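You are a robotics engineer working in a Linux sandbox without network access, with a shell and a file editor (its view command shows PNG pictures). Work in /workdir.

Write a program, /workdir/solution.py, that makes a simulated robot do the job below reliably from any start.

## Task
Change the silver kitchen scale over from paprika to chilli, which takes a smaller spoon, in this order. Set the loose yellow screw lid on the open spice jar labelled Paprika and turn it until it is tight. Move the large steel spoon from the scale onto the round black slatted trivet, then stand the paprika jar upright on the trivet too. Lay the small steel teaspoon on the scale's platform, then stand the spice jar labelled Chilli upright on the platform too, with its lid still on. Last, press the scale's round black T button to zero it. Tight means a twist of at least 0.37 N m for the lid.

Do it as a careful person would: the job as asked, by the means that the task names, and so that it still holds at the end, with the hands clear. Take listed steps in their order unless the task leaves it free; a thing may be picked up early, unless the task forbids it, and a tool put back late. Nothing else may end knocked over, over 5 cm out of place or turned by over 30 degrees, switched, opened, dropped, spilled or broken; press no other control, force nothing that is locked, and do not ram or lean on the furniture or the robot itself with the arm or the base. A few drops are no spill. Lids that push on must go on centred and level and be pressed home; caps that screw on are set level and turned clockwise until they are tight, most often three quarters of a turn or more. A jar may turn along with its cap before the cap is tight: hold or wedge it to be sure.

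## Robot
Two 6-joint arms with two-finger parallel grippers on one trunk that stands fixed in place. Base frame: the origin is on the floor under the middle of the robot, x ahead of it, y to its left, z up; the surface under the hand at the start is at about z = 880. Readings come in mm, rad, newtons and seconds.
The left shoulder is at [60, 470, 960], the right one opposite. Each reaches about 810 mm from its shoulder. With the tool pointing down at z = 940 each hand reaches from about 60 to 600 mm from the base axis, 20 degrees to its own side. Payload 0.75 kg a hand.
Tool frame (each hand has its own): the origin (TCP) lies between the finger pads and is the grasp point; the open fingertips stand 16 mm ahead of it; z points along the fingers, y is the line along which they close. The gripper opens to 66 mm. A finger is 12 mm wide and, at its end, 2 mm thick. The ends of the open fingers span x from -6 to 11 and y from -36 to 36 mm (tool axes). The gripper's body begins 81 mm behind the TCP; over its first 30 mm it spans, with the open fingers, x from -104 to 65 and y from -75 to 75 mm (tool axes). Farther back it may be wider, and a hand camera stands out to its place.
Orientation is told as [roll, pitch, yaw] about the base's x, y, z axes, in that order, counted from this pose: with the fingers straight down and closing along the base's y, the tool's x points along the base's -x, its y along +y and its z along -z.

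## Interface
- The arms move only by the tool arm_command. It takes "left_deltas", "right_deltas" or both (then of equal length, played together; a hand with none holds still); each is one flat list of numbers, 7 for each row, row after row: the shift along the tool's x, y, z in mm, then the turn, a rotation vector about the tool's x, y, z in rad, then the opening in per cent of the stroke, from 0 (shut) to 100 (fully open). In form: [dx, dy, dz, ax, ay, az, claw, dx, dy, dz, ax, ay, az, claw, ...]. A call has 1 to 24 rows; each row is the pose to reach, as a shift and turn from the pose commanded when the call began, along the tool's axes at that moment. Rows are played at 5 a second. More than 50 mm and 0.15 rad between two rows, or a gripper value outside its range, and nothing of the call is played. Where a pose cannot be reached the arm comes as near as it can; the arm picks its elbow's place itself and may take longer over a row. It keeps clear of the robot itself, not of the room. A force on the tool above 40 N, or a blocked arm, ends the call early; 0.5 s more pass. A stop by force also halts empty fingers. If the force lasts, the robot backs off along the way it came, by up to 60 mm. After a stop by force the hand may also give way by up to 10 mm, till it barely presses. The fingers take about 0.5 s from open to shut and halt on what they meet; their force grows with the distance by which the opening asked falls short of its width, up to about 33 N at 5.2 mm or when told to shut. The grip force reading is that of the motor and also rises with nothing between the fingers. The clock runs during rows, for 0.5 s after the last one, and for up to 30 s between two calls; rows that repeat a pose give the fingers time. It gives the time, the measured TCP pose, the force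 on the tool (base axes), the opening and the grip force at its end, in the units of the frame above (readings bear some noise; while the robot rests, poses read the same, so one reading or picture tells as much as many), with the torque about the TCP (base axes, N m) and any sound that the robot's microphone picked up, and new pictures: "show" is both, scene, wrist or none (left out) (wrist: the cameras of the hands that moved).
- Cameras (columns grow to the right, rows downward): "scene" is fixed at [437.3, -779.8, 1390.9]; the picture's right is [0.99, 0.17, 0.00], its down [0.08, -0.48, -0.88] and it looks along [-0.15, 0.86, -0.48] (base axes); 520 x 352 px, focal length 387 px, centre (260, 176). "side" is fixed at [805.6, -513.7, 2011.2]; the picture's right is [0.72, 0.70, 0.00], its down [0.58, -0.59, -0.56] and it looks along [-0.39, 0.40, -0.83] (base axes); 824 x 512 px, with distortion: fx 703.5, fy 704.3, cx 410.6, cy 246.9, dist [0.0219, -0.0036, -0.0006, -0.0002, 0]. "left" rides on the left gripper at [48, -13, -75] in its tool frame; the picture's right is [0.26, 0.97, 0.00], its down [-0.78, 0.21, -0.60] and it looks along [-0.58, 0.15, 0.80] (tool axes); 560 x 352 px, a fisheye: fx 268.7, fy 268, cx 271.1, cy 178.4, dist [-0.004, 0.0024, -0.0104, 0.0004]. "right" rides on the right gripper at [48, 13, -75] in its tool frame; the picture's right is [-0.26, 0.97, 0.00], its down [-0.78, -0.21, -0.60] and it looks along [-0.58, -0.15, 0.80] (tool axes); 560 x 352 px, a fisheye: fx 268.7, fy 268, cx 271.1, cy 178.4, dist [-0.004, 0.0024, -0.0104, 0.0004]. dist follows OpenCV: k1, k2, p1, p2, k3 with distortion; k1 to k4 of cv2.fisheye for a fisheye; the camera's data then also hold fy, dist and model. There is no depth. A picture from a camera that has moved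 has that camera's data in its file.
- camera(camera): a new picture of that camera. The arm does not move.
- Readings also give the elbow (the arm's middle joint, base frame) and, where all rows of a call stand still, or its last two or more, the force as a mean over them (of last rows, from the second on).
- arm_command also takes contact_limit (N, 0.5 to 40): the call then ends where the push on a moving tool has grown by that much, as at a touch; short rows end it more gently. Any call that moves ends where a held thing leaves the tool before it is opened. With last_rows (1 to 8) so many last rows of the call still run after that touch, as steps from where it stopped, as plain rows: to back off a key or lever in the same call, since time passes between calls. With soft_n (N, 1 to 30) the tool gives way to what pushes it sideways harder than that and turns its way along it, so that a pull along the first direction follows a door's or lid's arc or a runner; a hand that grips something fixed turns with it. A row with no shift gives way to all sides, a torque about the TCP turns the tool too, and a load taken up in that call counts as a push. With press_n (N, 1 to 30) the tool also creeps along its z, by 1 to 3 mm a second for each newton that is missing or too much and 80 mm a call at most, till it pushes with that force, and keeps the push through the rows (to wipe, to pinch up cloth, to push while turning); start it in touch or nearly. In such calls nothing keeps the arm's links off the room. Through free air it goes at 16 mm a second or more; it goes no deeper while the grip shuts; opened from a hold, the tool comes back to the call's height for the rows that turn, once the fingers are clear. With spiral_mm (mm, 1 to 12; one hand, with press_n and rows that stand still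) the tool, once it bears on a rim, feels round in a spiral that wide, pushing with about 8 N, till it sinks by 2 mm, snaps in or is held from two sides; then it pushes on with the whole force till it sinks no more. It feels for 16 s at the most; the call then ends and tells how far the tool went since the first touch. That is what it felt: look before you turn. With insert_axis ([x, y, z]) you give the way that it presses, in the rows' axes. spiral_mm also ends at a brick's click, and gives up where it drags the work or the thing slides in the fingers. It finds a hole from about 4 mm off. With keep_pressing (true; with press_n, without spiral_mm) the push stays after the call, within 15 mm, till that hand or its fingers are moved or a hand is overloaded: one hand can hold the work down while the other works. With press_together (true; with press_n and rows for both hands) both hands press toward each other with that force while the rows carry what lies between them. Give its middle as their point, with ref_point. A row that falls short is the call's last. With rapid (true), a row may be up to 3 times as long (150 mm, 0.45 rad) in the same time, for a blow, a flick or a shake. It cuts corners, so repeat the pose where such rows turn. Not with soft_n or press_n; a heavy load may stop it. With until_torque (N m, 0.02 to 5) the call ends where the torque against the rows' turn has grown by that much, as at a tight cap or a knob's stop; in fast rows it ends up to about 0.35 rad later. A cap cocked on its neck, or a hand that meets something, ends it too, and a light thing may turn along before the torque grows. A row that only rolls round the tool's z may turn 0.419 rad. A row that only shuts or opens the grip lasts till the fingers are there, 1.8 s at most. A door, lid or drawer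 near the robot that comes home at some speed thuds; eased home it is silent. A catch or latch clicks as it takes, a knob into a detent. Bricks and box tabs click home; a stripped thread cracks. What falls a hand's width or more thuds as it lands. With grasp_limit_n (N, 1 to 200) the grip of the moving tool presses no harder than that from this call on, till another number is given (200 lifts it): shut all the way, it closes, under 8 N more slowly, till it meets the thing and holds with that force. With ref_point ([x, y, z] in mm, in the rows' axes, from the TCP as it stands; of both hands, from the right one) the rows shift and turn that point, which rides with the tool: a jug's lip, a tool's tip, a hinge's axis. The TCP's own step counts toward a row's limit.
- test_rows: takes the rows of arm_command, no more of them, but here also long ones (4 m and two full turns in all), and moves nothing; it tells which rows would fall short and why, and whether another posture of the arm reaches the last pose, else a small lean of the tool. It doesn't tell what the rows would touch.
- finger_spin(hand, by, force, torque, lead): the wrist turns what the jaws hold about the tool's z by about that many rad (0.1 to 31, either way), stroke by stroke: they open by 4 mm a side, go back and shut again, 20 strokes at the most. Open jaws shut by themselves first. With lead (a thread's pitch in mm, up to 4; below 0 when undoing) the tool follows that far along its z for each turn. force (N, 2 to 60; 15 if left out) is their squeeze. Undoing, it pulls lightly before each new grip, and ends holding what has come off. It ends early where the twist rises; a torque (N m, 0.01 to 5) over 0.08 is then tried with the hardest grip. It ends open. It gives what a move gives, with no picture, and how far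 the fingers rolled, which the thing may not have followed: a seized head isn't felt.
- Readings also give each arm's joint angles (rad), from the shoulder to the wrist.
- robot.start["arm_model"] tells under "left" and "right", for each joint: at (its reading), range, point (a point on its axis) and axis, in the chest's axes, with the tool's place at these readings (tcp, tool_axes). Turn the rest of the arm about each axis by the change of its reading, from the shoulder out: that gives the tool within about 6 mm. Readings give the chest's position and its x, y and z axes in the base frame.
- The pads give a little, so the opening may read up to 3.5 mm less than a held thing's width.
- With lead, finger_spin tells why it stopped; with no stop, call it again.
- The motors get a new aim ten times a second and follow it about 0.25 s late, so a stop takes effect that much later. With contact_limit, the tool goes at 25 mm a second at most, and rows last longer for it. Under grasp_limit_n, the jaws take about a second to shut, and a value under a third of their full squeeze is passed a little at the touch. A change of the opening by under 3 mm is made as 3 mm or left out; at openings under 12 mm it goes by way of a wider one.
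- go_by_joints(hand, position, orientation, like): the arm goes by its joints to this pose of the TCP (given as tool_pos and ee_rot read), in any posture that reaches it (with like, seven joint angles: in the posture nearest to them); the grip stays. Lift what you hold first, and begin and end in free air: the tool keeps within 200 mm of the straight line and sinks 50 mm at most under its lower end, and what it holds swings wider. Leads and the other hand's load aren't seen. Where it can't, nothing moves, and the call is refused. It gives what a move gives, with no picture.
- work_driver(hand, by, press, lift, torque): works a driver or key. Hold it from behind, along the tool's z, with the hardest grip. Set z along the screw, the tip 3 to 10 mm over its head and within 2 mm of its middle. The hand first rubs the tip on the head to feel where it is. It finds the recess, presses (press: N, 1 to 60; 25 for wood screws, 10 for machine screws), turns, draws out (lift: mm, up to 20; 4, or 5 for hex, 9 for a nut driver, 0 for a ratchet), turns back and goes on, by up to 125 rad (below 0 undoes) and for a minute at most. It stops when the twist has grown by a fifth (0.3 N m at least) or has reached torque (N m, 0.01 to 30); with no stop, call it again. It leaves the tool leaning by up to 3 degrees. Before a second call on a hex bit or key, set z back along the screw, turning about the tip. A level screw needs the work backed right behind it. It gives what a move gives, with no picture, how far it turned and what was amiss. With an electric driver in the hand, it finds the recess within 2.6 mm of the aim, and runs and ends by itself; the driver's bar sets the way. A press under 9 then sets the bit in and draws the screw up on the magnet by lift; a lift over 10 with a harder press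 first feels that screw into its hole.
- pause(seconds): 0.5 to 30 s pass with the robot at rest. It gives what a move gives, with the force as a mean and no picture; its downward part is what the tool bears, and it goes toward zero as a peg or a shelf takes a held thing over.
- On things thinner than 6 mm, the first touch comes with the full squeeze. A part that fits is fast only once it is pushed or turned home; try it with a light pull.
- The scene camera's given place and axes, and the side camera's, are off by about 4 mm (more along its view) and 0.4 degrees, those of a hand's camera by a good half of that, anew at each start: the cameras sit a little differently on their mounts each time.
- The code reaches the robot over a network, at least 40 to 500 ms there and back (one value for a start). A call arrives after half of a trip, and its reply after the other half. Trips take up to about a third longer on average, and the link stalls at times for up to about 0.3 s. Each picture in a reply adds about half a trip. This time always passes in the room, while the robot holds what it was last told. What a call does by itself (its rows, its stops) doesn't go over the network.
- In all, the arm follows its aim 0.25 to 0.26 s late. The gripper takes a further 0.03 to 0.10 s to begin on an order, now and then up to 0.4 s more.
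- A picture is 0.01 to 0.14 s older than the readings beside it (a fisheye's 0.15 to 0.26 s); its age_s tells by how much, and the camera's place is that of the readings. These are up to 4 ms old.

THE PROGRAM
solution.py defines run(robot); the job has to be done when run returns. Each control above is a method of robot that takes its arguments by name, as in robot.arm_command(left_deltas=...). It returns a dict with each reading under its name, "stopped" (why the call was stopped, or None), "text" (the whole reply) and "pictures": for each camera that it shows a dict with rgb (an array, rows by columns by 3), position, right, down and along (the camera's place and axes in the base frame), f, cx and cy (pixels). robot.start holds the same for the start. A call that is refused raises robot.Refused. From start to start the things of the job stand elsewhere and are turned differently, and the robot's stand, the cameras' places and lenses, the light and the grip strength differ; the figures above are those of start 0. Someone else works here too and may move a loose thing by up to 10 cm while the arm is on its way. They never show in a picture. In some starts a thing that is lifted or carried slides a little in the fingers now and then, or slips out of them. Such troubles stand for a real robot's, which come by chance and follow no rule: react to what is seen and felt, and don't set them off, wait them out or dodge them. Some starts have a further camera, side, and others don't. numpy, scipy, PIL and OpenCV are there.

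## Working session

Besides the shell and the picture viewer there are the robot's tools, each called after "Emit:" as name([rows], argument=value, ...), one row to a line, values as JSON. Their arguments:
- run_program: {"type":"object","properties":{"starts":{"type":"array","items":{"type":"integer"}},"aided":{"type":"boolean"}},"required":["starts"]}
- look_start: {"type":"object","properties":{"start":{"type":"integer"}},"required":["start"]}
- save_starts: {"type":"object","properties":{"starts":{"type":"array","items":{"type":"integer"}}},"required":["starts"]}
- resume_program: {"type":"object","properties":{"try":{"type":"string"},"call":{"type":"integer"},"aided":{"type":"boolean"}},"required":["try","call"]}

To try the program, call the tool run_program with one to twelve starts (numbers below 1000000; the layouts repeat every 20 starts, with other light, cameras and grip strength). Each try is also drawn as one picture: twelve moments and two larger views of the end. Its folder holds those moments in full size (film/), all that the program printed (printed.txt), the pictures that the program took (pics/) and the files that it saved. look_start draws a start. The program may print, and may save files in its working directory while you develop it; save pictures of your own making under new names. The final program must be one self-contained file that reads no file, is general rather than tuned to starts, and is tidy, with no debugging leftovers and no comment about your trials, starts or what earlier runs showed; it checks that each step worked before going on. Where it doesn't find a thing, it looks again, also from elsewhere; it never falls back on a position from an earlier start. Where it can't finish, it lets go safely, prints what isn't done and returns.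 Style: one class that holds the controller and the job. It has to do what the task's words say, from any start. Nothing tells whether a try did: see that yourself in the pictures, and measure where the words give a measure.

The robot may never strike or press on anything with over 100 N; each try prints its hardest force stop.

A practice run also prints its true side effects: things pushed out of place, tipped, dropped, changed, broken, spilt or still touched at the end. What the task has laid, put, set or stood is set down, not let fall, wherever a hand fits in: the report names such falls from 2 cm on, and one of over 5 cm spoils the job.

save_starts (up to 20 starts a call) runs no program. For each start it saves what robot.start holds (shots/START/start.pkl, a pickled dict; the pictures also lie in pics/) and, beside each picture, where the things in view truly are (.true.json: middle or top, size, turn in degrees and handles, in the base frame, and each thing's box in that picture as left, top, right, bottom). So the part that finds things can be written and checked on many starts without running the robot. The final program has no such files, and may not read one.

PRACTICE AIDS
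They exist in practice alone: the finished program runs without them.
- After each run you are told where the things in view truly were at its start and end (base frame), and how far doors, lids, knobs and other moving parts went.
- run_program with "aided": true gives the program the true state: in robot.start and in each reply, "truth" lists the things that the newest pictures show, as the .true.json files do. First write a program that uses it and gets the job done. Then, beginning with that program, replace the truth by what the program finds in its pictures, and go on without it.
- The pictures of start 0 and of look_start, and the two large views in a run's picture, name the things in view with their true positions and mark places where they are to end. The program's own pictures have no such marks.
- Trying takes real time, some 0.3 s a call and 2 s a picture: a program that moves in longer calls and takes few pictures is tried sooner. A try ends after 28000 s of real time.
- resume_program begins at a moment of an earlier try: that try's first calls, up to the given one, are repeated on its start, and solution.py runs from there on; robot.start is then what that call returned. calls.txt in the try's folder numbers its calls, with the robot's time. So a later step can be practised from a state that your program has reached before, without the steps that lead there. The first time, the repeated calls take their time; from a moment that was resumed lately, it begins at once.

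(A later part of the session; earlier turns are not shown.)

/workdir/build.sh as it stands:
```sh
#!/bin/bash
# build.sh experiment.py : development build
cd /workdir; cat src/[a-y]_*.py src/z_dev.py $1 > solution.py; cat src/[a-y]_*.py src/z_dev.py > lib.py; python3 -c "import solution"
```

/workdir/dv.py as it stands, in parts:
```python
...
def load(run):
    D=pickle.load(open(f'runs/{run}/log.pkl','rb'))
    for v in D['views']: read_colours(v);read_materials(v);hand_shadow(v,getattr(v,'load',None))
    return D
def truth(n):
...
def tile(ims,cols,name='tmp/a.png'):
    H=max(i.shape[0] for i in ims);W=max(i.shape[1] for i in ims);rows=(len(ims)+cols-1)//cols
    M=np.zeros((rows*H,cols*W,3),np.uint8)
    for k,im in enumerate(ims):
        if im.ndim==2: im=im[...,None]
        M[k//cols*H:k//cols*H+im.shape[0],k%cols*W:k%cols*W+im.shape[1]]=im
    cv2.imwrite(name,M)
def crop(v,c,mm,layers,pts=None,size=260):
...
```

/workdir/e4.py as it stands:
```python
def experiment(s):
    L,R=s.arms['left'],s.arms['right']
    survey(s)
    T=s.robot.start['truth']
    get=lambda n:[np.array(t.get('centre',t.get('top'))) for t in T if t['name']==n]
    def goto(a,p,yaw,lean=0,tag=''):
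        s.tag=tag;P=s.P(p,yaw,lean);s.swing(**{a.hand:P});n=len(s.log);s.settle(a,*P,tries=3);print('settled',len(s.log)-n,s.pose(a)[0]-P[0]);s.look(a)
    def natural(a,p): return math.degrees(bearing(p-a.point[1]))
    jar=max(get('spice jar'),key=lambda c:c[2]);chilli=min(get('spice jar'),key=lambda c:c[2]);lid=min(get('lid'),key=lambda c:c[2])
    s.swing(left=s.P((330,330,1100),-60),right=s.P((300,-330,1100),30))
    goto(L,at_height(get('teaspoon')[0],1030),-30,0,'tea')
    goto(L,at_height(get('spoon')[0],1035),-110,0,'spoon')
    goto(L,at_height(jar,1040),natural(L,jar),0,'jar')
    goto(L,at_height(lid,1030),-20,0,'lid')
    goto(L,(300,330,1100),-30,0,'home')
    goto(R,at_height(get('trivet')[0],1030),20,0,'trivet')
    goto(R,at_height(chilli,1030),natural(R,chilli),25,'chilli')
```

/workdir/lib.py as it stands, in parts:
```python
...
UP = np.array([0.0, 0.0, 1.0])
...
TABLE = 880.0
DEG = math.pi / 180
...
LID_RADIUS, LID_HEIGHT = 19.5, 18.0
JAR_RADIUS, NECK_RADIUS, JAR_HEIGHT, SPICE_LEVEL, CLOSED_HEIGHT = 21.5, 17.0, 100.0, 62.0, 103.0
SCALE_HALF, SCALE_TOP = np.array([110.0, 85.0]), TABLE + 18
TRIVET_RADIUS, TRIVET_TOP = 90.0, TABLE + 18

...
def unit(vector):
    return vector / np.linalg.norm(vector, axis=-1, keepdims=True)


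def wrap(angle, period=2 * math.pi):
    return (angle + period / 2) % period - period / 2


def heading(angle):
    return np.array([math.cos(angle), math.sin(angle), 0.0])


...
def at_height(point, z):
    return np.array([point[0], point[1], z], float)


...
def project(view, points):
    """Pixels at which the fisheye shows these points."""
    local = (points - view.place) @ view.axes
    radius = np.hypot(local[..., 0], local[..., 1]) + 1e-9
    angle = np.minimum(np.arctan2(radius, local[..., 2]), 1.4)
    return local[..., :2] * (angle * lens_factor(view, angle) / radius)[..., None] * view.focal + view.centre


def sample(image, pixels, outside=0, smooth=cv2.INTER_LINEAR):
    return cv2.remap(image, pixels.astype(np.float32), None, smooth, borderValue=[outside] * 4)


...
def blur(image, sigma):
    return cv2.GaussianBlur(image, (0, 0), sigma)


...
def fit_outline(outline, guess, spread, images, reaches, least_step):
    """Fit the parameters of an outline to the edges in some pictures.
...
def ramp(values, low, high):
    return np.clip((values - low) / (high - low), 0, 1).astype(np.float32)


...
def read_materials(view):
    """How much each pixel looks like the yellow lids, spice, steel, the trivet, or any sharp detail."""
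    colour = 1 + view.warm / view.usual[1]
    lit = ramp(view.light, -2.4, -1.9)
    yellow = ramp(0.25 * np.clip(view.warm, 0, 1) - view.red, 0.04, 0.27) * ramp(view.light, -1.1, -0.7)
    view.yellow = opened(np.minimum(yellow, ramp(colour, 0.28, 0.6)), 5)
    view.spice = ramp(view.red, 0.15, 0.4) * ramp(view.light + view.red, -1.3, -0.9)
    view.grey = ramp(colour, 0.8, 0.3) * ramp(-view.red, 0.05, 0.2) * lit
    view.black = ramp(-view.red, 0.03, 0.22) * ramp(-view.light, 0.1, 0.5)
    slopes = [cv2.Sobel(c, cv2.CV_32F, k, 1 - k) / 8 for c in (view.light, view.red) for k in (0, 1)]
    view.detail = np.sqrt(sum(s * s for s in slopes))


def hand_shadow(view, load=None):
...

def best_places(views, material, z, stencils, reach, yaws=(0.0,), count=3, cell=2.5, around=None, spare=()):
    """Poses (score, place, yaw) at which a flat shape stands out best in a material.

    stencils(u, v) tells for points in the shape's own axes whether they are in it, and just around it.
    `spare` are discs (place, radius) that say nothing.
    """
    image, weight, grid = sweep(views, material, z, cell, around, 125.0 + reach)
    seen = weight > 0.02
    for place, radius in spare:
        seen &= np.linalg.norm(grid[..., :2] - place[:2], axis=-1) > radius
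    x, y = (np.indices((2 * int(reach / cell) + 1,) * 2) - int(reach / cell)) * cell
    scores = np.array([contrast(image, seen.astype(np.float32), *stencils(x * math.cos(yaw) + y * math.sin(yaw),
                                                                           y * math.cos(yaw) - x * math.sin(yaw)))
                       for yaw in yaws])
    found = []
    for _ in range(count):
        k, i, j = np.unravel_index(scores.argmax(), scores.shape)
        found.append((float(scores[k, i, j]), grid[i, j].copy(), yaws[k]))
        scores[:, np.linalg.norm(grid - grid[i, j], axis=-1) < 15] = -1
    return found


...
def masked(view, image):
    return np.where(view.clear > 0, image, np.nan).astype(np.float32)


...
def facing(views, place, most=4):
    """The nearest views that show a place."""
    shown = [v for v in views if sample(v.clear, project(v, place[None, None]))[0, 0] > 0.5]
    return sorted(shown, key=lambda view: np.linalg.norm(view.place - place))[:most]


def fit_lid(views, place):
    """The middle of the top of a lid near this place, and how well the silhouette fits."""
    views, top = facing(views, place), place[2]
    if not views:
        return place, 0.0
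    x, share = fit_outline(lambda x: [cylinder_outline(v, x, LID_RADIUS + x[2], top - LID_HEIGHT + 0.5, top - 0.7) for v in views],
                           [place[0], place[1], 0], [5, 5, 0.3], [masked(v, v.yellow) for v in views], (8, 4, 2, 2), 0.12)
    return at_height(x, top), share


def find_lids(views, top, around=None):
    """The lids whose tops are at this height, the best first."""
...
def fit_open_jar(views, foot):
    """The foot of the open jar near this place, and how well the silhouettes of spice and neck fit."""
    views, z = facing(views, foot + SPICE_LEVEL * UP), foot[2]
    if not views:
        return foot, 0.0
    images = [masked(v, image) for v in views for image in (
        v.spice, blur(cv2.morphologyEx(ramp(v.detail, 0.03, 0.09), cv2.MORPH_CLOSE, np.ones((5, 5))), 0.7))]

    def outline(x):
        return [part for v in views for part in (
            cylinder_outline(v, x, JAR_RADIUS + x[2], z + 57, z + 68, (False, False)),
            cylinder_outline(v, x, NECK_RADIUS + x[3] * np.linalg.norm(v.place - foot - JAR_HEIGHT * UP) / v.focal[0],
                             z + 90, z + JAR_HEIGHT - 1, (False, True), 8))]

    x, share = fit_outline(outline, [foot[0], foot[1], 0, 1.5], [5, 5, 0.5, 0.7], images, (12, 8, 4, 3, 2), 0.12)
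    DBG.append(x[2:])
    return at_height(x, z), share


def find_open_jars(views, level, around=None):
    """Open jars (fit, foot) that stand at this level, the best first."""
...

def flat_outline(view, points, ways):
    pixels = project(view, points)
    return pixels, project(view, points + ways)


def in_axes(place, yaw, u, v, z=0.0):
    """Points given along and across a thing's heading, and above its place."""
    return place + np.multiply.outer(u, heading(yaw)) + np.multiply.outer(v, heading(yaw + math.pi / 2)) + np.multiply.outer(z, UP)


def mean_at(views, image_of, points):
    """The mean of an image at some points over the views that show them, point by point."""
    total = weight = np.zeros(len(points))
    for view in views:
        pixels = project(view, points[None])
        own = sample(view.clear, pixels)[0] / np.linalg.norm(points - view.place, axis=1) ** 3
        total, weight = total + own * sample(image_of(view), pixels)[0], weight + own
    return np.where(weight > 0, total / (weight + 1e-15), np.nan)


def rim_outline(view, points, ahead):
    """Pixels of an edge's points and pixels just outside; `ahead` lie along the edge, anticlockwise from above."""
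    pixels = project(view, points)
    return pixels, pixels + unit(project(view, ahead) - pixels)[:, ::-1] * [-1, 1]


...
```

View /workdir/tmp/a.png

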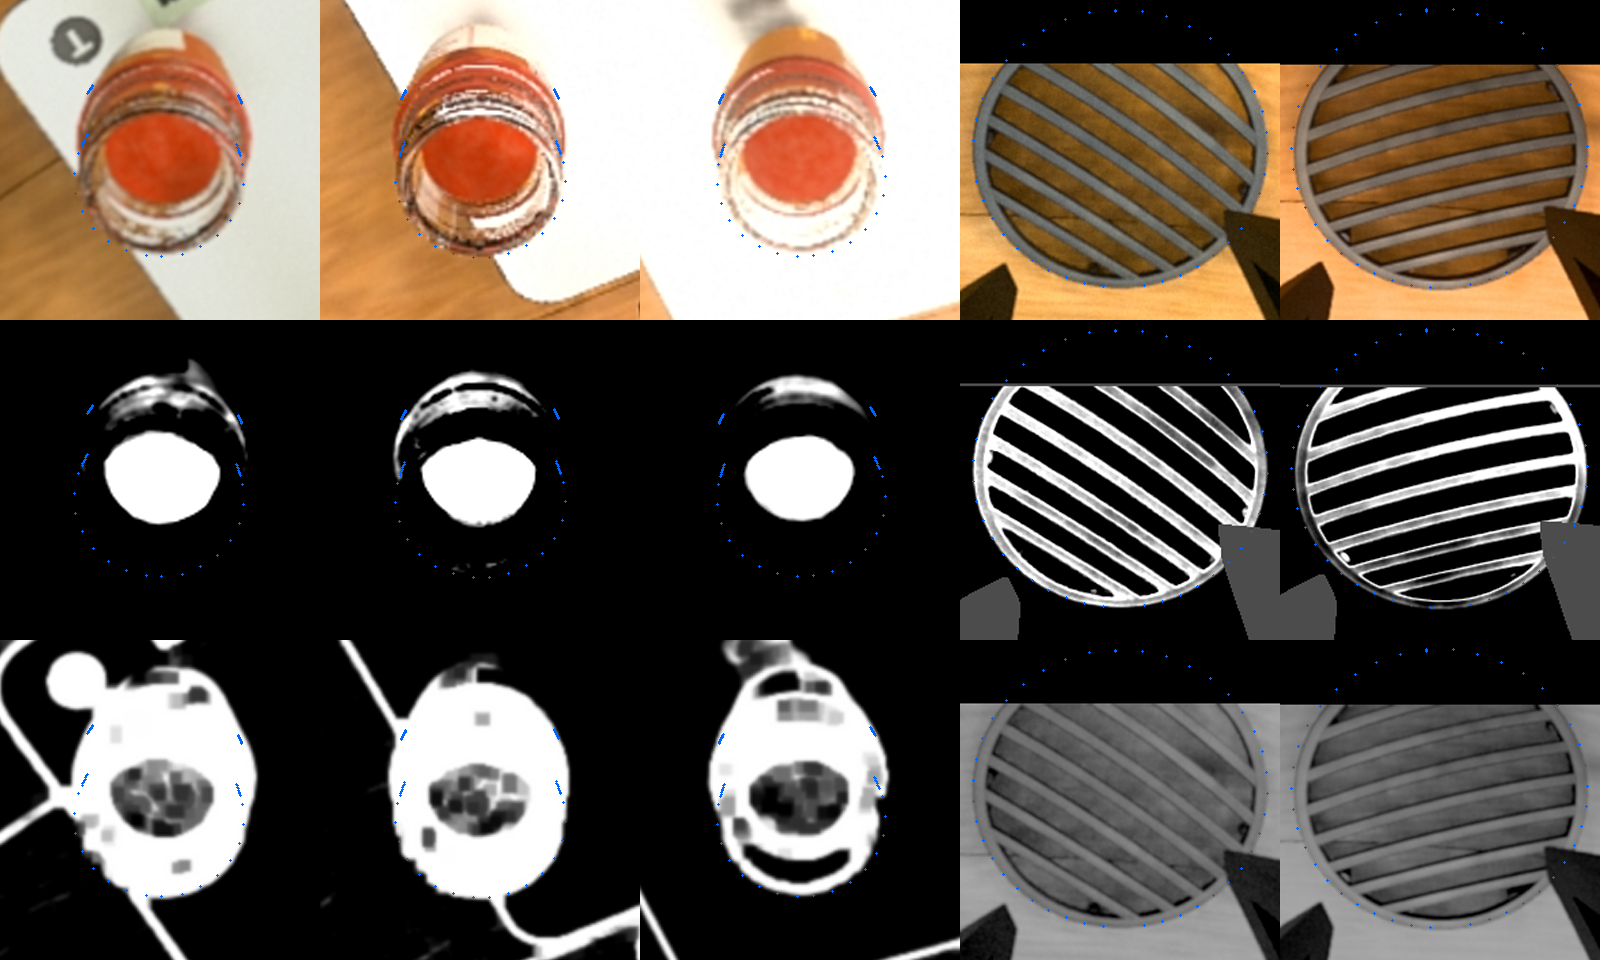

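```bash
cd /workdir && python3 - <<'E'
s=open('/workdir/src/a_see.py').read()
a=s.index('def flat_outline');b=s.index('def in_axes')
s=s[:a]+s[b:]
a=s.index('def rim_outline')
s=s[:a]+'''def rim_outline(view, points, ahead, bloat=0.0):
    """Pixels of an edge's points and pixels just outside; `ahead` lie along the edge, anticlockwise from above."""
    pixels = project(view, points)
    normal = unit(project(view, ahead) - pixels)[:, ::-1] * [-1, 1]
    return pixels + bloat * normal, pixels + (bloat + 1) * normal


def ring(place, radius, count=40, turned=0.0):
    angle = np.arange(count) * 2 * math.pi / count + turned
    return in_axes(place, 0.0, radius * np.cos(angle), radius * np.sin(angle))


def fit_disc(views, image_of, place, radius, slack):
    """The middle of a flat round thing near this place, and how well its edge fits."""
    views = facing(views, place)
    if not views:
        return place, 0.0

    def outline(x):
        middle = at_height(x, place[2])
        return [rim_outline(view, ring(middle, radius + x[2]), ring(middle, radius + x[2], turned=0.02)) for view in views]

    x, share = fit_outline(outline, [place[0], place[1], 0], [5, 5, 0.5], [masked(view, image_of(view)) for view in views],
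                           narrowing(views, place, slack), 0.12)
    DBG.append(x[2:])
    return at_height(x, place[2]), share


def fit_scale(views, place, yaw):
    """The scale near this pose: how well its edges fit, the middle of its top, and its heading."""
    views = sorted(views, key=lambda view: np.linalg.norm(view.place - place))[:6]
    along = np.linspace(-1, 1, 14)
    (long, wide), one = SCALE_HALF, np.ones(14)
    u = np.r_[along * (long - 22), long * one, -along * (long - 22), -long * one]
    v = np.r_[-wide * one, along * (wide - 22), wide * one, -along * (wide - 22)]
    du, dv = np.repeat([1, 0, -1, 0], 14), np.repeat([0, 1, 0, -1], 14)

    def outline(x):
        middle = at_height(x, SCALE_TOP - 1)
        return [rim_outline(view, in_axes(middle, x[2], u, v), in_axes(middle, x[2], u + du, v + dv)) for view in views]

    x, share = fit_outline(outline, [place[0], place[1], yaw], [6, 6, 0.08], [masked(v, v.grey) for v in views],
                           narrowing(views, place, 8), 0.15)
    return share, at_height(x, SCALE_TOP), x[2]


def find_scale(views):
    """Scales (fit, middle of the top, heading away from the end with the button)."""
    def stencils(u, v):
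        beyond = np.maximum(abs(u) - SCALE_HALF[0], abs(v) - SCALE_HALF[1])
        return (beyond < -4) & (beyond > -30), (beyond > 8) & (beyond < 25)

    score, place, yaw = best_places(views, "grey", SCALE_TOP, stencils, 175, np.arange(-18, 18) * 5 * DEG, 1, 5.0)[0]
    share, place, yaw = fit_scale(views, place, yaw)
    marks = [np.nan_to_num(mean_at(views, lambda view: ramp(view.detail, 0.02, 0.1), ring(in_axes(place, end, *BUTTON), 7.0))).mean()
             for end in (yaw, yaw + math.pi)]
    DBG.append(marks)
    return [(share, place, wrap(yaw + math.pi * np.argmax(marks)))] if score > 0.6 and share > 0.5 else []


def find_trivet(views, around=None):
    """Trivets (fit, middle of the top, heading of the slats)."""
    def stencils(u, v):
        radius = np.hypot(u, v)
        return abs(radius - TRIVET_RADIUS + 3) < 3.5, abs(radius - TRIVET_RADIUS - 14) < 6

    score, place, _ = best_places(views, "black", TRIVET_TOP - 2, stencils, 112, count=1, around=around)[0]
    place, share = fit_disc(views, lambda view: view.black, place, TRIVET_RADIUS - 0.5, 5)
    yaws, along = np.arange(-90, 90) * DEG, np.linspace(-45, 45, 16)
    across = np.arange(-3, 3.1, 0.5) * SLAT_PITCH
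    u, v = (part.ravel() for part in np.meshgrid(along, across))
    points = np.concatenate([in_axes(place, yaw, u, v) for yaw in yaws])
    black = np.concatenate([mean_at(facing(views, place), lambda view: view.black, part) for part in np.split(points, 2)])
    stripes = np.nan_to_num((black - 0.4).reshape(len(yaws), -1)) @ np.cos(2 * math.pi * v / SLAT_PITCH) / len(v)
    DBG.append((score,stripes.max()))
    return [(share, at_height(place, TRIVET_TOP), yaws[stripes.argmax()])] if score > 0.2 and share > 0.45 and stripes.max() > 0.1 else []


def spoon_shape(u):
    """Half width and height of the large spoon at distances u from its middle toward the bowl."""
    handle = np.interp(u, [-94.5, -92, -84, -55, 0, 30, 34], [0, 3.5, 5.5, 5.3, 3.4, 3.0, 0], 0, 0)
    bowl = 19.5 * np.sqrt(np.maximum(1 - ((u - 62) / 32.5) ** 2, 0))
    return np.maximum(handle, bowl), np.interp(u, [-94.5, -26, 10, 30, 94.5], [2, 9, 14, 14, 12])


def without(view, jars):
    """A copy of a view in which the pixels of these upright things (foot, radius, height) count as hidden."""
    view = SimpleNamespace(**vars(view))
    view.clear = view.clear.copy()
    for foot, radius, height in jars:
        points = np.vstack([ring(foot + z * UP, radius + 3, 16) for z in (0, height / 2, height + 2)])
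        cv2.fillConvexPoly(view.clear, cv2.convexHull(project(view, points).astype(np.int32)), 0)
    return view


def find_spoons(views, size, level, around=None):
    """Spoons (fit, middle, heading to the bowl) of this size that lie at this level, by each view's `steel`."""
    def stencils(u, v):
        half = size * spoon_shape(u / size)[0]
        inside = abs(v) < half
        near = cv2.distanceTransform((~inside).astype(np.uint8), cv2.DIST_L2, 3) * 2.0
        return inside / (half + 4), (near > 5) & (near < 13)

    u = np.r_[np.linspace(-88, 22, 16), 62 + 32 * np.sin(np.linspace(-1.0, 1.4, 9))]
    u, side = np.r_[u, u], np.repeat([-1, 1], len(u))
    found = []
    for score, place, yaw in best_places(views, "steel", level + 10 * size, stencils, 95 * size + 14,
                                         np.arange(-36, 36) * 5 * DEG, 2, 2.0, around):
        near = facing(views, in_axes(place, yaw, 20 * size, 0))
        if score < 0.2 or not near:
            continue

        def outline(x):
            edges = [in_axes(at_height(x, level), x[2], size * w, size * side * spoon_shape(w)[0], size * spoon_shape(w)[1])
                     for w in (u, u - 0.3 * side)]
            return [rim_outline(view, *edges, x[3]) for view in near]

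        x, share = fit_outline(outline, [place[0], place[1], yaw, 0.5], [4, 4, 0.06, 0.7],
                               [masked(view, view.steel) for view in near], narrowing(near, place, 5), 0.12)
        DBG.append((score,share,x[3]))
        if share > 0.35:
            found.append((score * share, at_height(x, level), wrap(x[2])))
    return sorted(found, key=lambda spoon: -spoon[0])
DBG=[]
'''
s=s.replace('''def fit_lid(views, place):''','''def narrowing(views, place, slack):
    """Search reaches in pixels, from `slack` mm in the nearest view down to the finest."""
    zoom = max(view.focal[0] / np.linalg.norm(view.place - place) for view in views)
    return [max(round(slack * zoom * share), 2) for share in (1, 0.6, 0.3, 0.15, 0)]


def fit_lid(views, place):''')
s=s.replace("[masked(v, v.yellow) for v in views], (8, 4, 2, 2), 0.12)","[masked(v, v.yellow) for v in views], narrowing(views, place, 9), 0.12)")
s=s.replace("images, (12, 8, 4, 3, 2), 0.12)","images, narrowing(views, foot + SPICE_LEVEL * UP, 8), 0.12)")
s=s.replace("ramp(-view.light, 0.1, 0.5)","ramp(-view.light, -0.15, 0.25)")
s=s.replace("top - LID_HEIGHT + 0.5, top - 0.7)","top - LID_HEIGHT + 0.5, top - 0.7, (top > TABLE + 50, True))")
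open('/workdir/src/a_see.py','w').write(s)
s=open('/workdir/src/a_geom.py').read()
s=s.replace("TRIVET_RADIUS, TRIVET_TOP = 90.0, TABLE + 18","BUTTON = (-86.0, -55.0, 3.0)            # in the scale's axes\nTRIVET_RADIUS, TRIVET_TOP, SLAT_PITCH = 90.0, TABLE + 18, 20.0").replace("21.5, 17.0, 100.0","21.5, 16.6, 100.0")
open('/workdir/src/a_geom.py','w').write(s)
E
./build.sh e4.py; cat > t15.py <<'E'
from dv import *
import lib
np.set_printoptions(precision=1)
def steel(views,scale,on,things):
    out=[]
    for v in views:
        w=without(v,things);m=np.zeros_like(w.clear)
        g=-7 if on else 6
        cs=np.array([[1,1],[-1,1],[-1,-1],[1,-1]])*(SCALE_HALF+g)
        e=np.concatenate([np.linspace(a,b,10) for a,b in zip(cs,np.roll(cs,1,0))])
        P=np.vstack([in_axes(scale[1],scale[2],e[:,0],e[:,1],z) for z in ((0,) if on else (0,-18))])
        cv2.fillConvexPoly(m,cv2.convexHull(project(w,P).astype(np.int32)),1)
        w.clear*=m if on else 1-m
        w.steel=blur(cv2.morphologyEx(ramp(v.detail,0.015,0.05),cv2.MORPH_CLOSE,cv2.getStructuringElement(cv2.MORPH_ELLIPSE,(9,9))),0.7) if on else ramp(-v.red,0.04,0.25)
        out.append(w)
    return out
if __name__=='__main__':
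  for r in sorted(glob.glob('runs/005_*')):
    D=load(r[5:]);n=int(r[-3:]);T=truth(n);V=D['views'];t=time.time()
    f=lambda L,k:' '.join(f"{x[0]:.2f}{(x[1]-T[k][0])[:2]}"+(f"{wrap(x[2]-T[k][1],np.pi*(1+('oon' in k)))/DEG:.0f}" if len(x)>2 else '') for x in L)
    L=find_lids(V[:10],898);C=find_lids(V[:10],983);J=find_open_jars(V[:10],898)
    print(n,'lid',f(L,'lid'),f(find_lids(V[13:14],898),'lid'),'| chilli',f(C,'chilli'),'|',f(find_lids(V[16:17],983),'chilli'),'| jar',f(J,'paprika'),'|',f(find_open_jars(V[11:12],898),'paprika'))
    S=find_scale(V[:10]);m=np.array(DBG[-1]);R=find_trivet(V[:10]);d=np.array(DBG[-1])
    print('    scale',f(S,'kitchen scale'),m,'trivet',f(R,'trivet'),d,'|',f(find_trivet(V[15:16]),'trivet'))
    th=[(at_height(L[0][1],880),19.5,18),(at_height(C[0][1],880),21.5,103),(J[0][1],21.5,100),(at_height(R[0][1],880),90,18)]
    t=time.time()
    print('    tea',f(find_spoons(steel(V[:10],S[0],0,th),0.74,880),'teaspoon'),'|',f(find_spoons(steel(V[10:11],S[0],0,th),0.74,880,T['teaspoon'][0]),'teaspoon'),np.array(DBG[-1]),
     'spoon',f(find_spoons(steel(V[:10],S[0],1,th),1,898,S[0][1]),'spoon'),'|',f(find_spoons(steel(V[11:12],S[0],1,th),1,898,S[0][1]),'spoon'),np.array(DBG[-1]),'|',f(find_spoons(steel(V[12:13],S[0],1,th),1,898,S[0][1]),'spoon'),'%.1f'%(time.time()-t))
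E
python3 t15.py 2>&1
```

```text
101 lid 0.89[-3.8  0.5] 0.98[-4.5 -0.2] | chilli 0.72[-4.6 -2.5] | 0.87[-3.7  0.9] | jar 0.72[-4.6  0.5] | 0.93[-5.6 -0.1]
    scale 0.88[-4.8  1.1]-89 [0.7 0.5] trivet 1.00[-1.1  1. ]-1 [0.8 0.5] | 1.00[-1.3  1.3]-2
    tea 0.50[-5.1 -2.2]1 0.31[0.3 9. ]1 | 0.61[-4.8 -1.7]1 0.39[ 2.6 12.1]1 [0.6 0.6 0.1] spoon 0.19[-1.8  0.3]0 | 0.55[-5.   0.5]1 0.30[ 8.1 -0.1]-0 [0.6 0.5 1.6] | 0.31[-12.6   1.9]2 5.9
102 lid 0.89[-0.1 -3.9] 1.00[-0.6 -3.3] | chilli 0.90[-1.9 -2.1] | 1.00[-2.3 -2.6] | jar 0.64[-0.1 -4.7] | 
    scale 0.94[ 0.6 -5.8]89 [0.8 0.2] trivet 1.00[-3.1 -1.5]-2 [0.7 0.5] | 0.89[-3.4 -1.7]-3
    tea 0.55[ 2.5 -4.1]-0 0.23[  5.8 -18.7]1 | 0.63[ 3.3 -4.4]1 [0.7 0.2 0.5] spoon 0.19[-0.3 -5. ]-1 | 0.65[-0.7 -3.3]-1 0.29[  3.4 -20.9]-1 [0.7 0.4 0.8] |  5.6
103 lid 0.97[0.  3.8] 1.00[0.  3.6] | chilli 0.93[1.  4.9] | 0.86[0.5 4.9] | jar 0.61[-1.3  4.3] | 1.00[-1.2  4.8]
    scale 0.93[-0.8  3.5]-90 [0.8 0.5] trivet 1.00[1.6 7. ]-1 [0.7 0.5] | 0.93[0.9 6.7]2
    tea 0.49[-1.   3.5]0 0.35[-6.2 10.2]-0 | 0.67[-2.4  5.2]-1 0.36[ 6.6 -6.1]-1 [ 0.7  0.6 -0.3] spoon 0.24[0.3 3. ]1 0.18[9.9 4.7]1 | 0.54[-0.4  3.3]0 [0.6 0.3 1. ] |  5.8
104 lid 0.89[-0.5 -2.7] 0.92[-1.4 -1.9] | chilli 0.92[-1.4 -2.3] | 0.98[-1.8 -2.7] | jar 0.71[-1.3 -3.7] | 0.54[-0.8 -1.9]
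    scale 0.94[-0.5 -4. ]90 [0.8 0.5] trivet 1.00[-2.5 -0.5]-2 [0.7 0.5] | 0.89[-3.  -0.3]-2
    tea 0.58[ 1.2 -0.9]0 0.31[ 2.1 10.6]1 | 0.63[ 1.1 -0.8]1 0.42[  0.8 -15.7]1 [ 0.7  0.6 -0. ] spoon 0.19[ 0.6 -4.5]-2 | 0.35[-0.6 -4.9]0 [0.6 0.3 0.4] | 0.29[14.3 -2.8]2 6.0
105 lid 0.79[-4.1  0.7] 0.94[-4.5  1.2] | chilli 0.96[-2.4  1.7] | 0.87[-2.8  1.6] | jar 0.76[-4.6  0.7] | 
    scale 0.94[-4.7  1.3]-90 [0.9 0.7] trivet 0.90[-0.7  3. ]0 [0.6 0.5] | 0.89[-1.1  3. ]2
    tea 0.70[-2.6  2.7]1 0.47[-6.  -7.4]1 | 0.76[-2.9  2.8]1 0.40[ -7.5 -12.1]2 [0.7 0.6 0.1] spoon  |  [0.5 0.3 0.5] |  5.7
106 lid 0.92[-2.9  2.5] 0.98[-3.4  2.2] | chilli 0.89[-1.2  3.4] | 1.00[-1.5  3.8] | jar 0.78[-3.   3.3] | 0.80[-3.3  2.6] 0.46[  11.7 -136.8]
    scale 0.89[-3.8  3. ]-89 [0.8 0.3] trivet 0.85[1.1 2.6]1 [0.6 0.5] | 0.89[1.1 2.8]-1
    tea 0.69[-3.5 -0.3]0 0.39[-5.3 13.7]-0 | 0.69[-3.7  1. ]-0 0.36[-5.7 17.1]-0 [ 0.6  0.6 -0.3] spoon 0.47[-8.   2.2]1 0.34[-0.3  4. ]1 | 0.44[-8.1  2. ]1 0.30[-19.5  -2. ]2 [0.6 0.5 0.6] | 0.59[-1.9  3.2]1 0.39[58.7 17.4]179 6.0
107 lid 0.78[ 1.7 -0.4] 0.96[1.  1.1] | chilli 0.84[2.1 1.9] |  | jar 0.72[0.6 1.8] | 0.95[0.9 0.5]
    scale 0.81[1.  1.5]-90 [0.7 0. ] trivet 1.00[4.4 1.3]1 [0.8 0.5] | 0.93[4.1 1.5]-1
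    tea 0.58[1.2 3.1]1 0.32[0.9 9. ]1 | 0.65[1.4 2.3]1 [0.7 0.1 0.5] spoon 0.22[2.4 1.3]-0 | 0.34[1.6 0.7]0 [0.6 0.2 0.3] | 0.54[2.1 0.4]0 0.27[-12.6   1.6]1 5.7
108 lid 0.77[ 1.4 -2. ] 0.98[ 0.3 -0.8] | chilli 0.82[ 2.  -0.9] | 0.97[ 1.9 -0.7] | jar 0.68[ 0.8 -1.6] | 0.93[ 0.8 -1.6]
    scale 0.89[ 0.9 -1.3]-90 [0.8 0. ] trivet 0.94[2.8 0.3]0 [0.7 0.5] | 0.96[2.6 0.5]0
    tea 0.68[ 0.4 -3.8]1 0.40[4.2 7.2]1 | 0.77[ 1.  -3.2]0 0.43[ 6.5 10.2]-0 [0.7 0.6 0.4] spoon 0.31[-3.8 -2.3]0 0.20[33.4 14.1]-171 |  [0.5 0.2 0.4] | 0.61[-3. -3.]-0 0.35[41.2 14.6]-178 6.5
110 lid 0.91[-2.   3.1] 0.79[-2.9  1.9] | chilli 0.87[0.3 5.2] | 0.97[-0.8  4.3] | jar 0.65[-5.2  3.9] | 0.89[-5.3  3.3]
    scale 0.77[-4.7  3.9]-89 [0.7 0.6] trivet 0.89[2.6 6.5]0 [0.6 0.5] | 0.96[2.1 6.7]-1
    tea 0.51[-4.8  2.2]1 0.29[-2.8 -6.7]0 | 0.64[-5.2  3.8]2 [0.7 0.1 0.4] spoon 0.32[-8.   2.2]-0 | 0.25[-8.5  4. ]2 [0.5 0.3 0.5] | 0.31[-7.1  3.7]1 6.7
111 lid 0.89[-5.2  0.3]  | chilli 0.85[-5.5  0.5] |  | jar 0.62[-5.4 -0.8] | 
    scale 0.91[-5.2 -0.8]90 [0.8 0. ] trivet 1.00[-4.9  0.7]0 [0.7 0.5] | 
    tea 0.53[-3.8  1.1]1 0.37[-7.2 -7.1]1 | 0.61[-4.3 -0.4]1 [0.7 0.1 0.5] spoon 0.39[-6.9  2.2]1 0.38[-7.4  3.1]1 |  [0.6 0.7 1.9] |  6.8
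112 lid 0.93[ 7.8 -5.2] 0.96[ 7.2 -4.5] | chilli 0.99[ 6.6 -4.7] | 0.97[ 6.4 -4.6] | jar 0.78[ 8.4 -6.3] | 0.64[ 8.  -7.7]
    scale 0.90[ 9.  -6.1]89 [0.8 0.4] trivet 1.00[ 5.  -5.5]-2 [0.7 0.5] | 0.96[ 4.7 -5.2]-3
    tea 0.61[10.5 -1.7]-0 0.35[13.6  6.4]-0 | 0.56[10.  -3.9]1 [0.7 0.1 0.5] spoon  | 0.50[ 8.1 -6.8]-0 0.21[-67.1  -7.5]179 [0.6 0.4 0.5] | 0.20[13.1 -7.6]-1 6.2
116 lid 0.95[ 0.1 -0.4] 0.98[-0.  -0.5] | chilli 1.00[0.3 0.4] | 0.98[-0.2  0.4] | jar 0.63[-0.4 -1.2] | 0.93[ 0.  -1.2]
    scale 0.91[ 0.1 -1. ]90 [0.6 0.6] trivet 0.88[-0.2  1.3]2 [0.7 0.5] | 0.89[-0.5  1.5]-3
    tea 0.46[ 1.2 -3.2]1 0.31[2. 5.]0 | 0.68[ 1.4 -1.8]0 0.31[-32.7 166.1]3 [0.7 0.4 0.5] spoon  | 0.30[ 2.9 -0.9]-1 0.26[18.8 -1.4]1 [0.6 0.4 1.4] | 0.30[ 4.8 -1.2]1 0.17[19.8 -0.4]2 6.3
```

```bash
cd /workdir && cat > t16.py <<'E'
from t15 import *
ims=[]
for n,k in ((105,11),(108,11),(112,11),(104,11),(103,12),(112,4)):
    D=load(f'005_start{n}');V=D['views'];T=truth(n)
    S=find_scale(V[:10]);J=find_open_jars(V[:10],898)
    v=steel([V[k]],S[0],1,[(J[0][1],21.5,100)])[0]
    c=T['spoon'][0]+S[0][1]-T['kitchen scale'][0];c[2]=898;y=T['spoon'][1]
    u=np.linspace(-94,94,50);pts=np.vstack([project(v,in_axes(c,y,u,s*spoon_shape(u)[0],spoon_shape(u)[1])) for s in (1,-1)])
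    ims.append(crop(v,c,105,[v.rgb,masked(v,v.steel)],None,520).copy())
    ims[-1][520:]=crop(v,c,105,[masked(v,v.steel)],pts,520)
ims=[np.vstack([i[60:460],i[580:980]]) for i in ims]
tile(ims,3)
E
python3 t16.py
```

```text
(no output)
```

View /workdir/tmp/a.png

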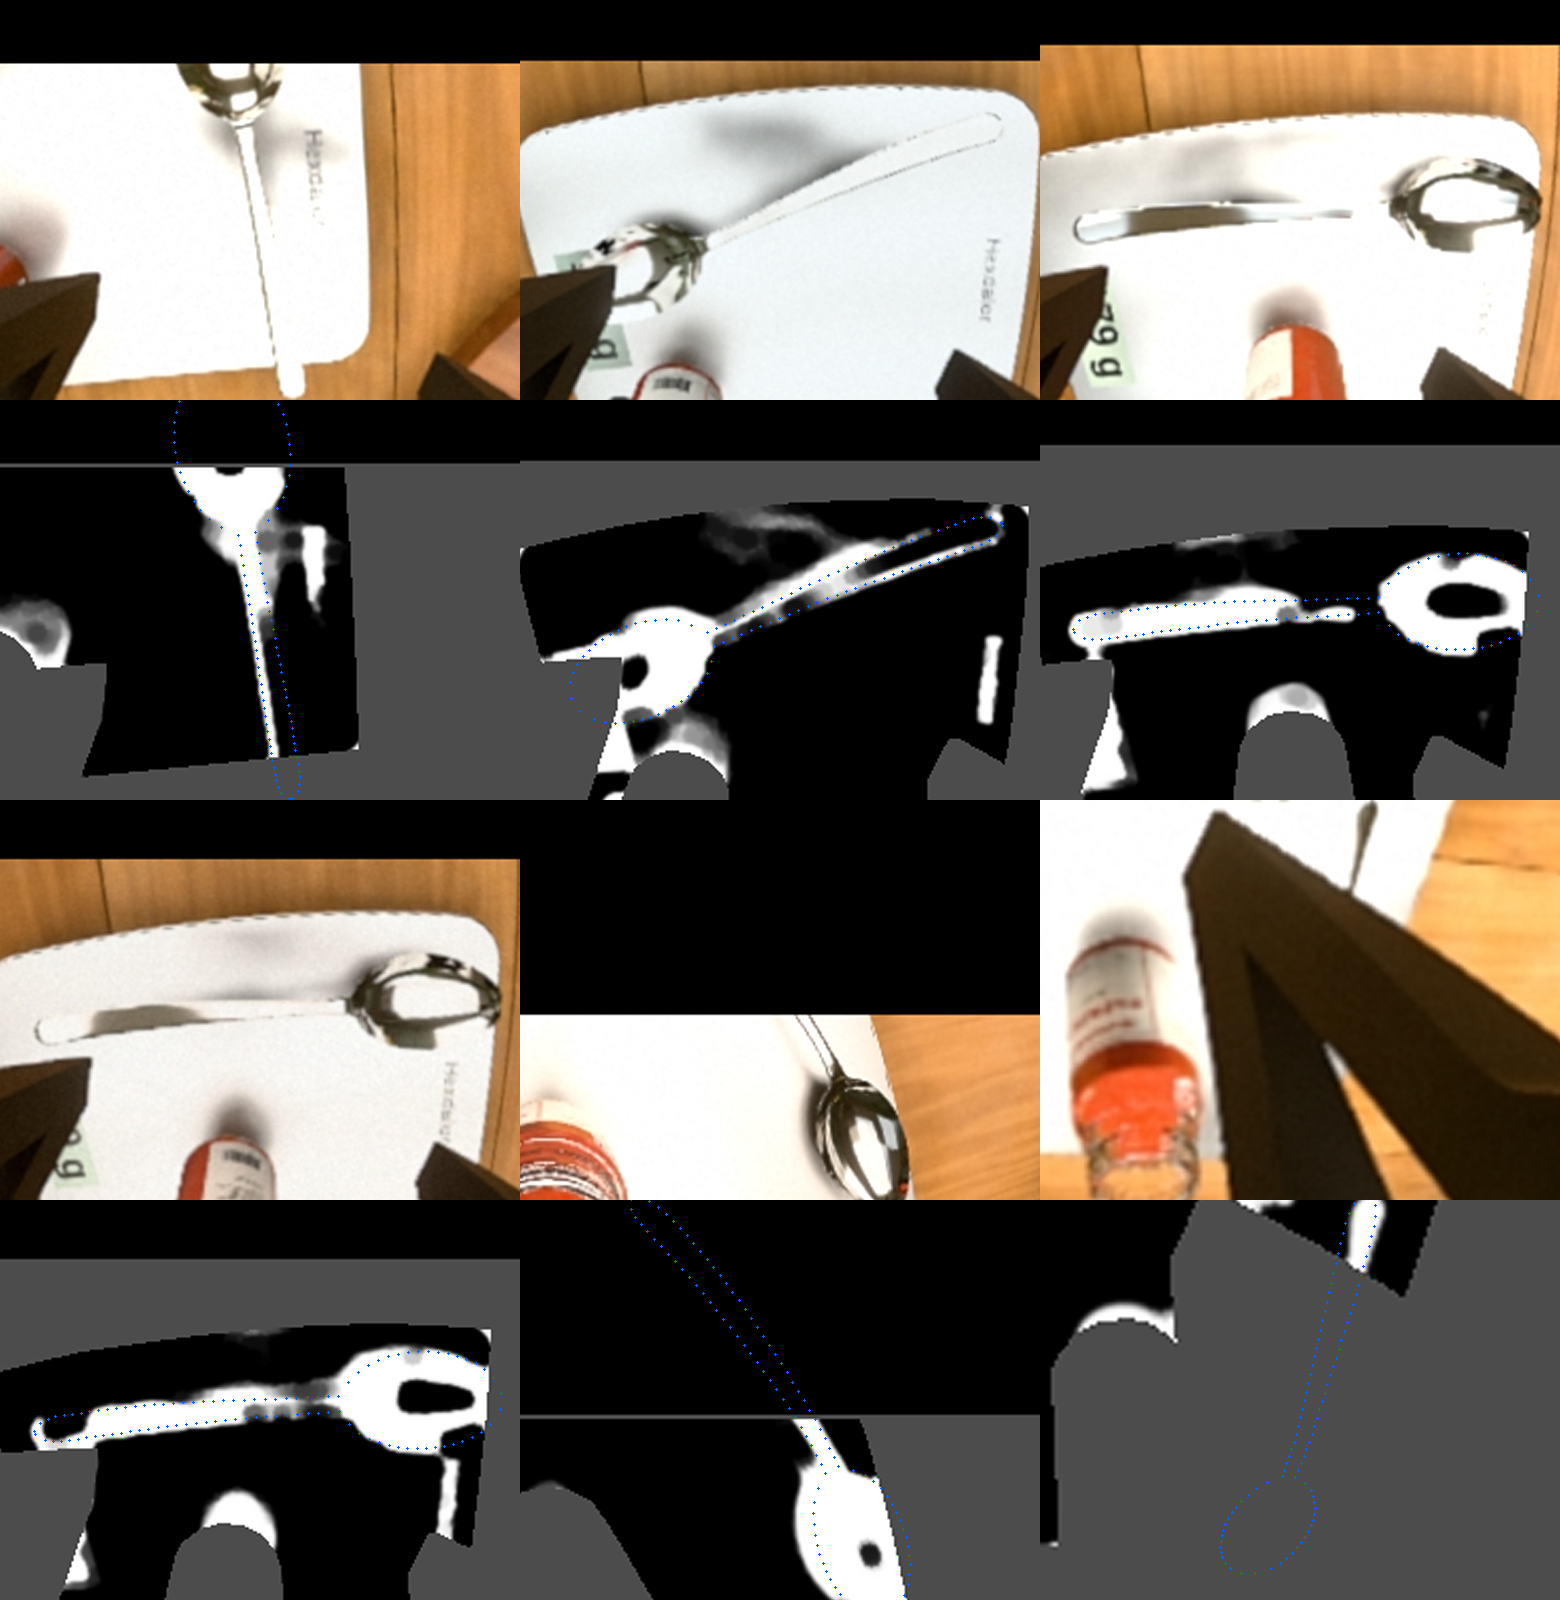

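```bash
cd /workdir && python3 - <<'E'
s=open('/workdir/src/a_see.py').read()
a=s.index('def without(view')
s=s[:a]+'''def covered(view, points):
    """The pixels that a convex body with these corners covers."""
    mask = np.zeros(view.clear.shape, np.float32)
    return cv2.fillConvexPoly(mask, cv2.convexHull(project(view, points).astype(np.int32)), 1)


def barrel(foot, radius, height):
    return np.vstack([ring(foot + z * UP, radius, 20) for z in (0, height / 2, height)])


def slab(place, yaw, half, heights=(0.0,)):
    corners = np.array([[1, 1], [-1, 1], [-1, -1], [1, -1]]) * half
    edge = np.linspace(corners, np.roll(corners, 1, 0), 8).reshape(-1, 2)
    return np.vstack([in_axes(place, yaw, *edge.T, z) for z in heights])


def without(view, bodies):
    """A copy of a view in which these bodies count as hidden."""
    view = SimpleNamespace(**vars(view))
    for points in bodies:
        view.clear = view.clear * (1 - covered(view, points))
    return view


def read_steel(view, scale, trivet):
    """What shows of a spoon: its lack of colour on the counter, its gleam on the trivet, its edges on the scale."""
    on_scale = covered(view, slab(scale.place, scale.yaw, SCALE_HALF - 6))
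    at_scale = covered(view, slab(scale.place, scale.yaw, SCALE_HALF + 3, (0, TABLE - SCALE_TOP)))
    on_trivet = covered(view, barrel(at_height(trivet.place, TABLE), TRIVET_RADIUS + 3, TRIVET_TOP - TABLE))
    edges = blur(cv2.dilate(ramp(abs(view.fine), 0.015, 0.06), np.ones((3, 3))), 0.7)
    plain = ramp(-view.red, 0.04, 0.25) * np.maximum(1 - on_trivet, ramp(view.light, 0.1, 0.4))
    view.steel = np.where(on_scale > 0, edges, plain)
    view.clear = view.clear * (1 - at_scale + on_scale)
    return view


def spoon_fit(views, size, places, yaws):
    """For each pose, how much more steel there is on a spoon's outline than beside it, in handle and bowl alike."""
    u = np.r_[np.linspace(-88, 24, 18), 62 + 31 * np.sin(np.linspace(-1.1, 1.5, 10))]
    u, side, bowl = np.r_[u, u], np.repeat([-1, 1], len(u)), np.r_[u, u] > 30
    half, height = spoon_shape(u)
    steel = []
    for out in (-0.7, 4.0, 7.0):
        along = size * u + out * bowl * (u - 62) / 32
        across = side * (size * half + out * np.where(bowl, half / 19.5, 1))
        points = np.array([in_axes(place, yaw, along, across, size * height) for place, yaw in zip(places, yaws)])
        steel.append(mean_at(views, "steel", points))
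    parts = []
    for part in (bowl, ~bowl):
        rise = (steel[0] - (steel[1] + steel[2]) / 2)[:, part]
        parts.append(np.maximum(np.nansum(rise, 1) / np.maximum(np.isfinite(rise).sum(1), 0.6 * part.sum()), 0.01))
    return np.sqrt(parts[0] * parts[1])


def find_spoons(views, size, level, around=None):
    """Spoons (fit, middle, heading to the bowl) of this size that lie at this level, the best first."""
    def stencils(u, v):
        half = size * spoon_shape(u / size)[0]
        inside = abs(v) < half
        beside = cv2.distanceTransform((~inside).astype(np.uint8), cv2.DIST_L2, 3) * 2.5
        return inside / (half + 4), (beside > 5) & (beside < 14)

    found = []
    for _, place, yaw in best_places(views, "steel", level + 10 * size, stencils, 95 * size + 14,
                                     np.arange(-30, 30) * 6 * DEG, around=around):
        place, near = at_height(place, level), facing(views, in_axes(place, yaw, 20 * size, 0), 5)
        for step in (1.0, 0.5, 0.2) * bool(near):
            du, dv, dyaw = (np.indices((5, 5, 5)).reshape(3, -1) - 2) * step * np.array([[4], [2.2], [2.2 * DEG]])
            places, yaws = in_axes(place, yaw, du, dv), yaw + dyaw
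            fits = spoon_fit(near, size, places, yaws)
            fit, place, yaw = fits.max(), places[fits.argmax()], yaws[fits.argmax()]
        if near and fit > 0.1:
            found.append((fit, place, wrap(yaw)))
    return sorted(found, key=lambda spoon: -spoon[0])
DBG=[]
'''
a=s.index('def mean_at');b=s.index('def rim_outline')
s=s[:a]+'''def mean_at(views, material, points):
    """The mean of a material at rows of points, over the views that show them; not a number where none does."""
    total = weight = np.zeros(points.shape[:-1])
    for view in views:
        pixels = project(view, points)
        own = (sample(view.clear, pixels) > 0.9) / np.linalg.norm(points - view.place, axis=-1) ** 3
        total, weight = total + own * sample(getattr(view, material), pixels), weight + own
    return np.where(weight > 0, total / (weight + 1e-15), np.nan)


'''+s[b:]
s=s.replace('''    points = np.concatenate([in_axes(place, yaw, u, v) for yaw in yaws])
    black = np.concatenate([mean_at(facing(views, place), lambda view: view.black, part) for part in np.split(points, 2)])
    stripes = np.nan_to_num((black - 0.4).reshape(len(yaws), -1)) @''','''    black = mean_at(facing(views, place), "black", np.array([in_axes(place, yaw, u, v) for yaw in yaws]))
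    stripes = np.nan_to_num(black - 0.4) @''')
a=s.index('    marks = [np.nan');b=s.index('    DBG.append(marks)')
s=s[:a]+'''    marks = [sum(button_mark(view, in_axes(place, end, *BUTTON)) for view in views) for end in (yaw, yaw + math.pi)]
'''+s[b:]
s=s.replace('''def find_scale(views):''','''def button_mark(view, place):
    """From 0 to 1, how clearly a view shows a dark button at this place."""
    inside, outside = mean_at([view], "light", np.array([ring(place, 5.5, 12), ring(place, 12.5, 12)]))
    return float(np.nan_to_num(ramp(np.sort(outside)[2] - np.median(inside), 0.05, 0.3)))


def find_scale(views):''')
s=s.replace('''    view.detail = np.sqrt(sum(s * s for s in slopes))
''','''    view.detail = np.sqrt(sum(s * s for s in slopes))
    view.fine = view.light - blur(view.light, 1.5)
''')
s=s.replace("np.linalg.norm(grid - grid[i, j], axis=-1) < 15]","np.linalg.norm(grid - grid[i, j], axis=-1) < max(15, reach / 5)]")
s=s.replace(", spare=()):","):").replace('''    `spare` are discs (place, radius) that say nothing.
''','').replace('''    for place, radius in spare:
        seen &= np.linalg.norm(grid[..., :2] - place[:2], axis=-1) > radius
''','')
s=s.replace("def rim_outline(view, points, ahead, bloat=0.0):","def rim_outline(view, points, ahead):").replace('''    normal = unit(project(view, ahead) - pixels)[:, ::-1] * [-1, 1]
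    return pixels + bloat * normal, pixels + (bloat + 1) * normal''','''    return pixels, pixels + unit(project(view, ahead) - pixels)[:, ::-1] * [-1, 1]''')
open('/workdir/src/a_see.py','w').write(s)
E
./build.sh e4.py; cat > t15.py <<'E'
from dv import *
import lib
np.set_printoptions(precision=1)
if __name__=='__main__':
  for r in sorted(glob.glob('runs/005_*')):
    D=load(r[5:]);n=int(r[-3:]);T=truth(n);V=D['views'];t=time.time()
    L=find_lids(V[:10],898);C=find_lids(V[:10],983);J=find_open_jars(V[:10],898)
    S=find_scale(V[:10]);m=np.array(DBG[-1]);R=find_trivet(V[:10]);off=S[0][1]-T['kitchen scale'][0]
    f=lambda L,k:' '.join(f"{x[0]:.2f}{np.round(x[1]-T[k][0]-off)[:2].astype(int)}"+(f"{wrap(x[2]-T[k][1])/DEG:.0f}" if len(x)>2 else '') for x in L[:2])
    th=[barrel(at_height(L[0][1],880),23,20),barrel(at_height(C[0][1],880),25,105),barrel(J[0][1],25,102)]
    N=lambda x:SimpleNamespace(place=x[1],yaw=x[2])
    W=[read_steel(without(v,th),N(S[0]),N(R[0])) for v in V]
    t=time.time()
    print(n,'%.0f'%(S[0][2]/DEG),m,'tea',f(find_spoons(W[:10],0.74,880),'teaspoon'),'|',f(find_spoons(W[10:11],0.74,880,T['teaspoon'][0]),'teaspoon'),
     'spoon',f(find_spoons(W[:10],1,898,S[0][1]),'spoon'),'|',f(find_spoons(W[11:12],1,898,S[0][1]),'spoon'),'|',f(find_spoons(W[12:13],1,898,S[0][1]),'spoon'),'%.1f'%(time.time()-t))
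E
python3 t15.py 2>&1
```

```text
101 1 [4. 0.] tea 0.57[-1 -6]1 0.48[3 3]0 | 0.71[-1 -4]1 0.38[-42  18]-161 spoon 0.27[-243  110]-95 0.27[-243   99]-95 | 0.75[3 0]1 0.59[-78   2]177 | 0.64[ 0 -1]1 0.36[10  1]3 3.7
102 -1 [4. 0.] tea 0.57[2 5]-0 0.52[ 2 -2]-1 | 0.69[2 6]0 0.49[-43  53]-14 spoon 0.19[-302 -195]158 0.18[-302 -186]157 | 0.75[ 0 -2]-0 0.59[-3  8]0 | 0.59[ 0 -2]-1 3.7
103 0 [5. 0.] tea 0.57[-2  2]1 0.55[-3  4]1 | 0.60[0 0]1 0.51[149   0]60 spoon 0.19[-219 -179]87 0.18[-213 -218]-99 | 0.82[1 0]0 0.48[18  6]5 | 0.40[3 1]2 0.31[10  3]4 3.5
104 -0 [5. 0.] tea 0.61[2 6]0 0.55[ 1 -3]-1 | 0.67[2 4]1 0.48[-52 -40]-171 spoon 0.20[-242 -240]-96 0.15[-242 -230]-97 | 0.72[ 5 -1]-0 0.33[25  2]3 | 0.67[ 2 -1]0 0.37[13  2]3 3.5
105 0 [4.  1.2] tea 0.70[2 2]0 0.58[ 0 -4]0 | 0.75[2 3]1 0.75[2 3]1 spoon 0.28[-296  154]174 0.21[-299  173]4 | 0.60[-1  3]1 0.32[-3 -5]4 | 0.28[-285 -212]174 3.4
106 1 [4.  0.1] tea 0.71[ 0 -4]1 0.69[ 0 -4]1 | 0.75[ 0 -3]0 0.59[-1  4]0 spoon 0.53[-3 -1]-1 0.14[-226  -63]70 | 0.84[-1  0]1 0.21[-200   67]67 | 0.23[24  2]6 0.18[13  7]-6 3.4
107 0 [3.  0.5] tea 0.61[0 3]1 0.61[0 4]1 | 0.71[0 2]1 0.71[0 2]1 spoon 0.20[-219   39]-96 0.20[-220  151]97 | 0.75[ 4 -1]-0 0.49[12 -2]0 | 0.90[2 0]1 0.62[-6  0]3 3.4
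108 0 [3. 0.] tea 0.71[-1 -3]1 0.70[-1 -4]1 | 0.78[ 0 -1]1 0.66[3 4]-0 spoon 0.20[-233  138]-103 0.19[-223   94]-113 | 0.60[-6 -2]0 0.21[-201   76]62 | 0.74[0 0]-1 0.53[-21  -6]-2 3.3
110 1 [3.5 0.3] tea 0.51[-2  4]1 0.51[-1  3]1 | 0.62[-1  2]1 0.59[178  27]-104 spoon 0.59[-2 -1]2 0.39[-19  -1]2 | 0.44[0 4]7 0.32[-72 -45]78 | 0.20[43 -7]175 0.19[116 112]-121 3.4
111 -0 [3. 0.] tea 0.59[2 4]1 0.59[2 4]1 | 0.66[2 5]0 0.36[-60 -26]16 spoon 0.55[0 0]1 0.20[-288 -173]151 |  |  3.3
112 -1 [5.  0.4] tea 0.63[1 5]-1 0.63[1 5]-1 | 0.69[1 5]-0 0.47[-52  71]15 spoon 0.22[-242   29]94 0.21[-242   17]95 | 0.68[ 0 -1]0 0.22[-212   73]-98 | 0.51[ 1 -2]-2 3.4
116 -0 [3. 0.] tea 0.52[ 1 -4]1 0.44[2 7]-0 | 0.67[ 1 -2]1 0.48[-40  73]179 spoon  | 0.68[2 0]0 0.22[-208   76]-100 | 0.61[ 1 -1]1 0.22[29  3]-163 3.3
```

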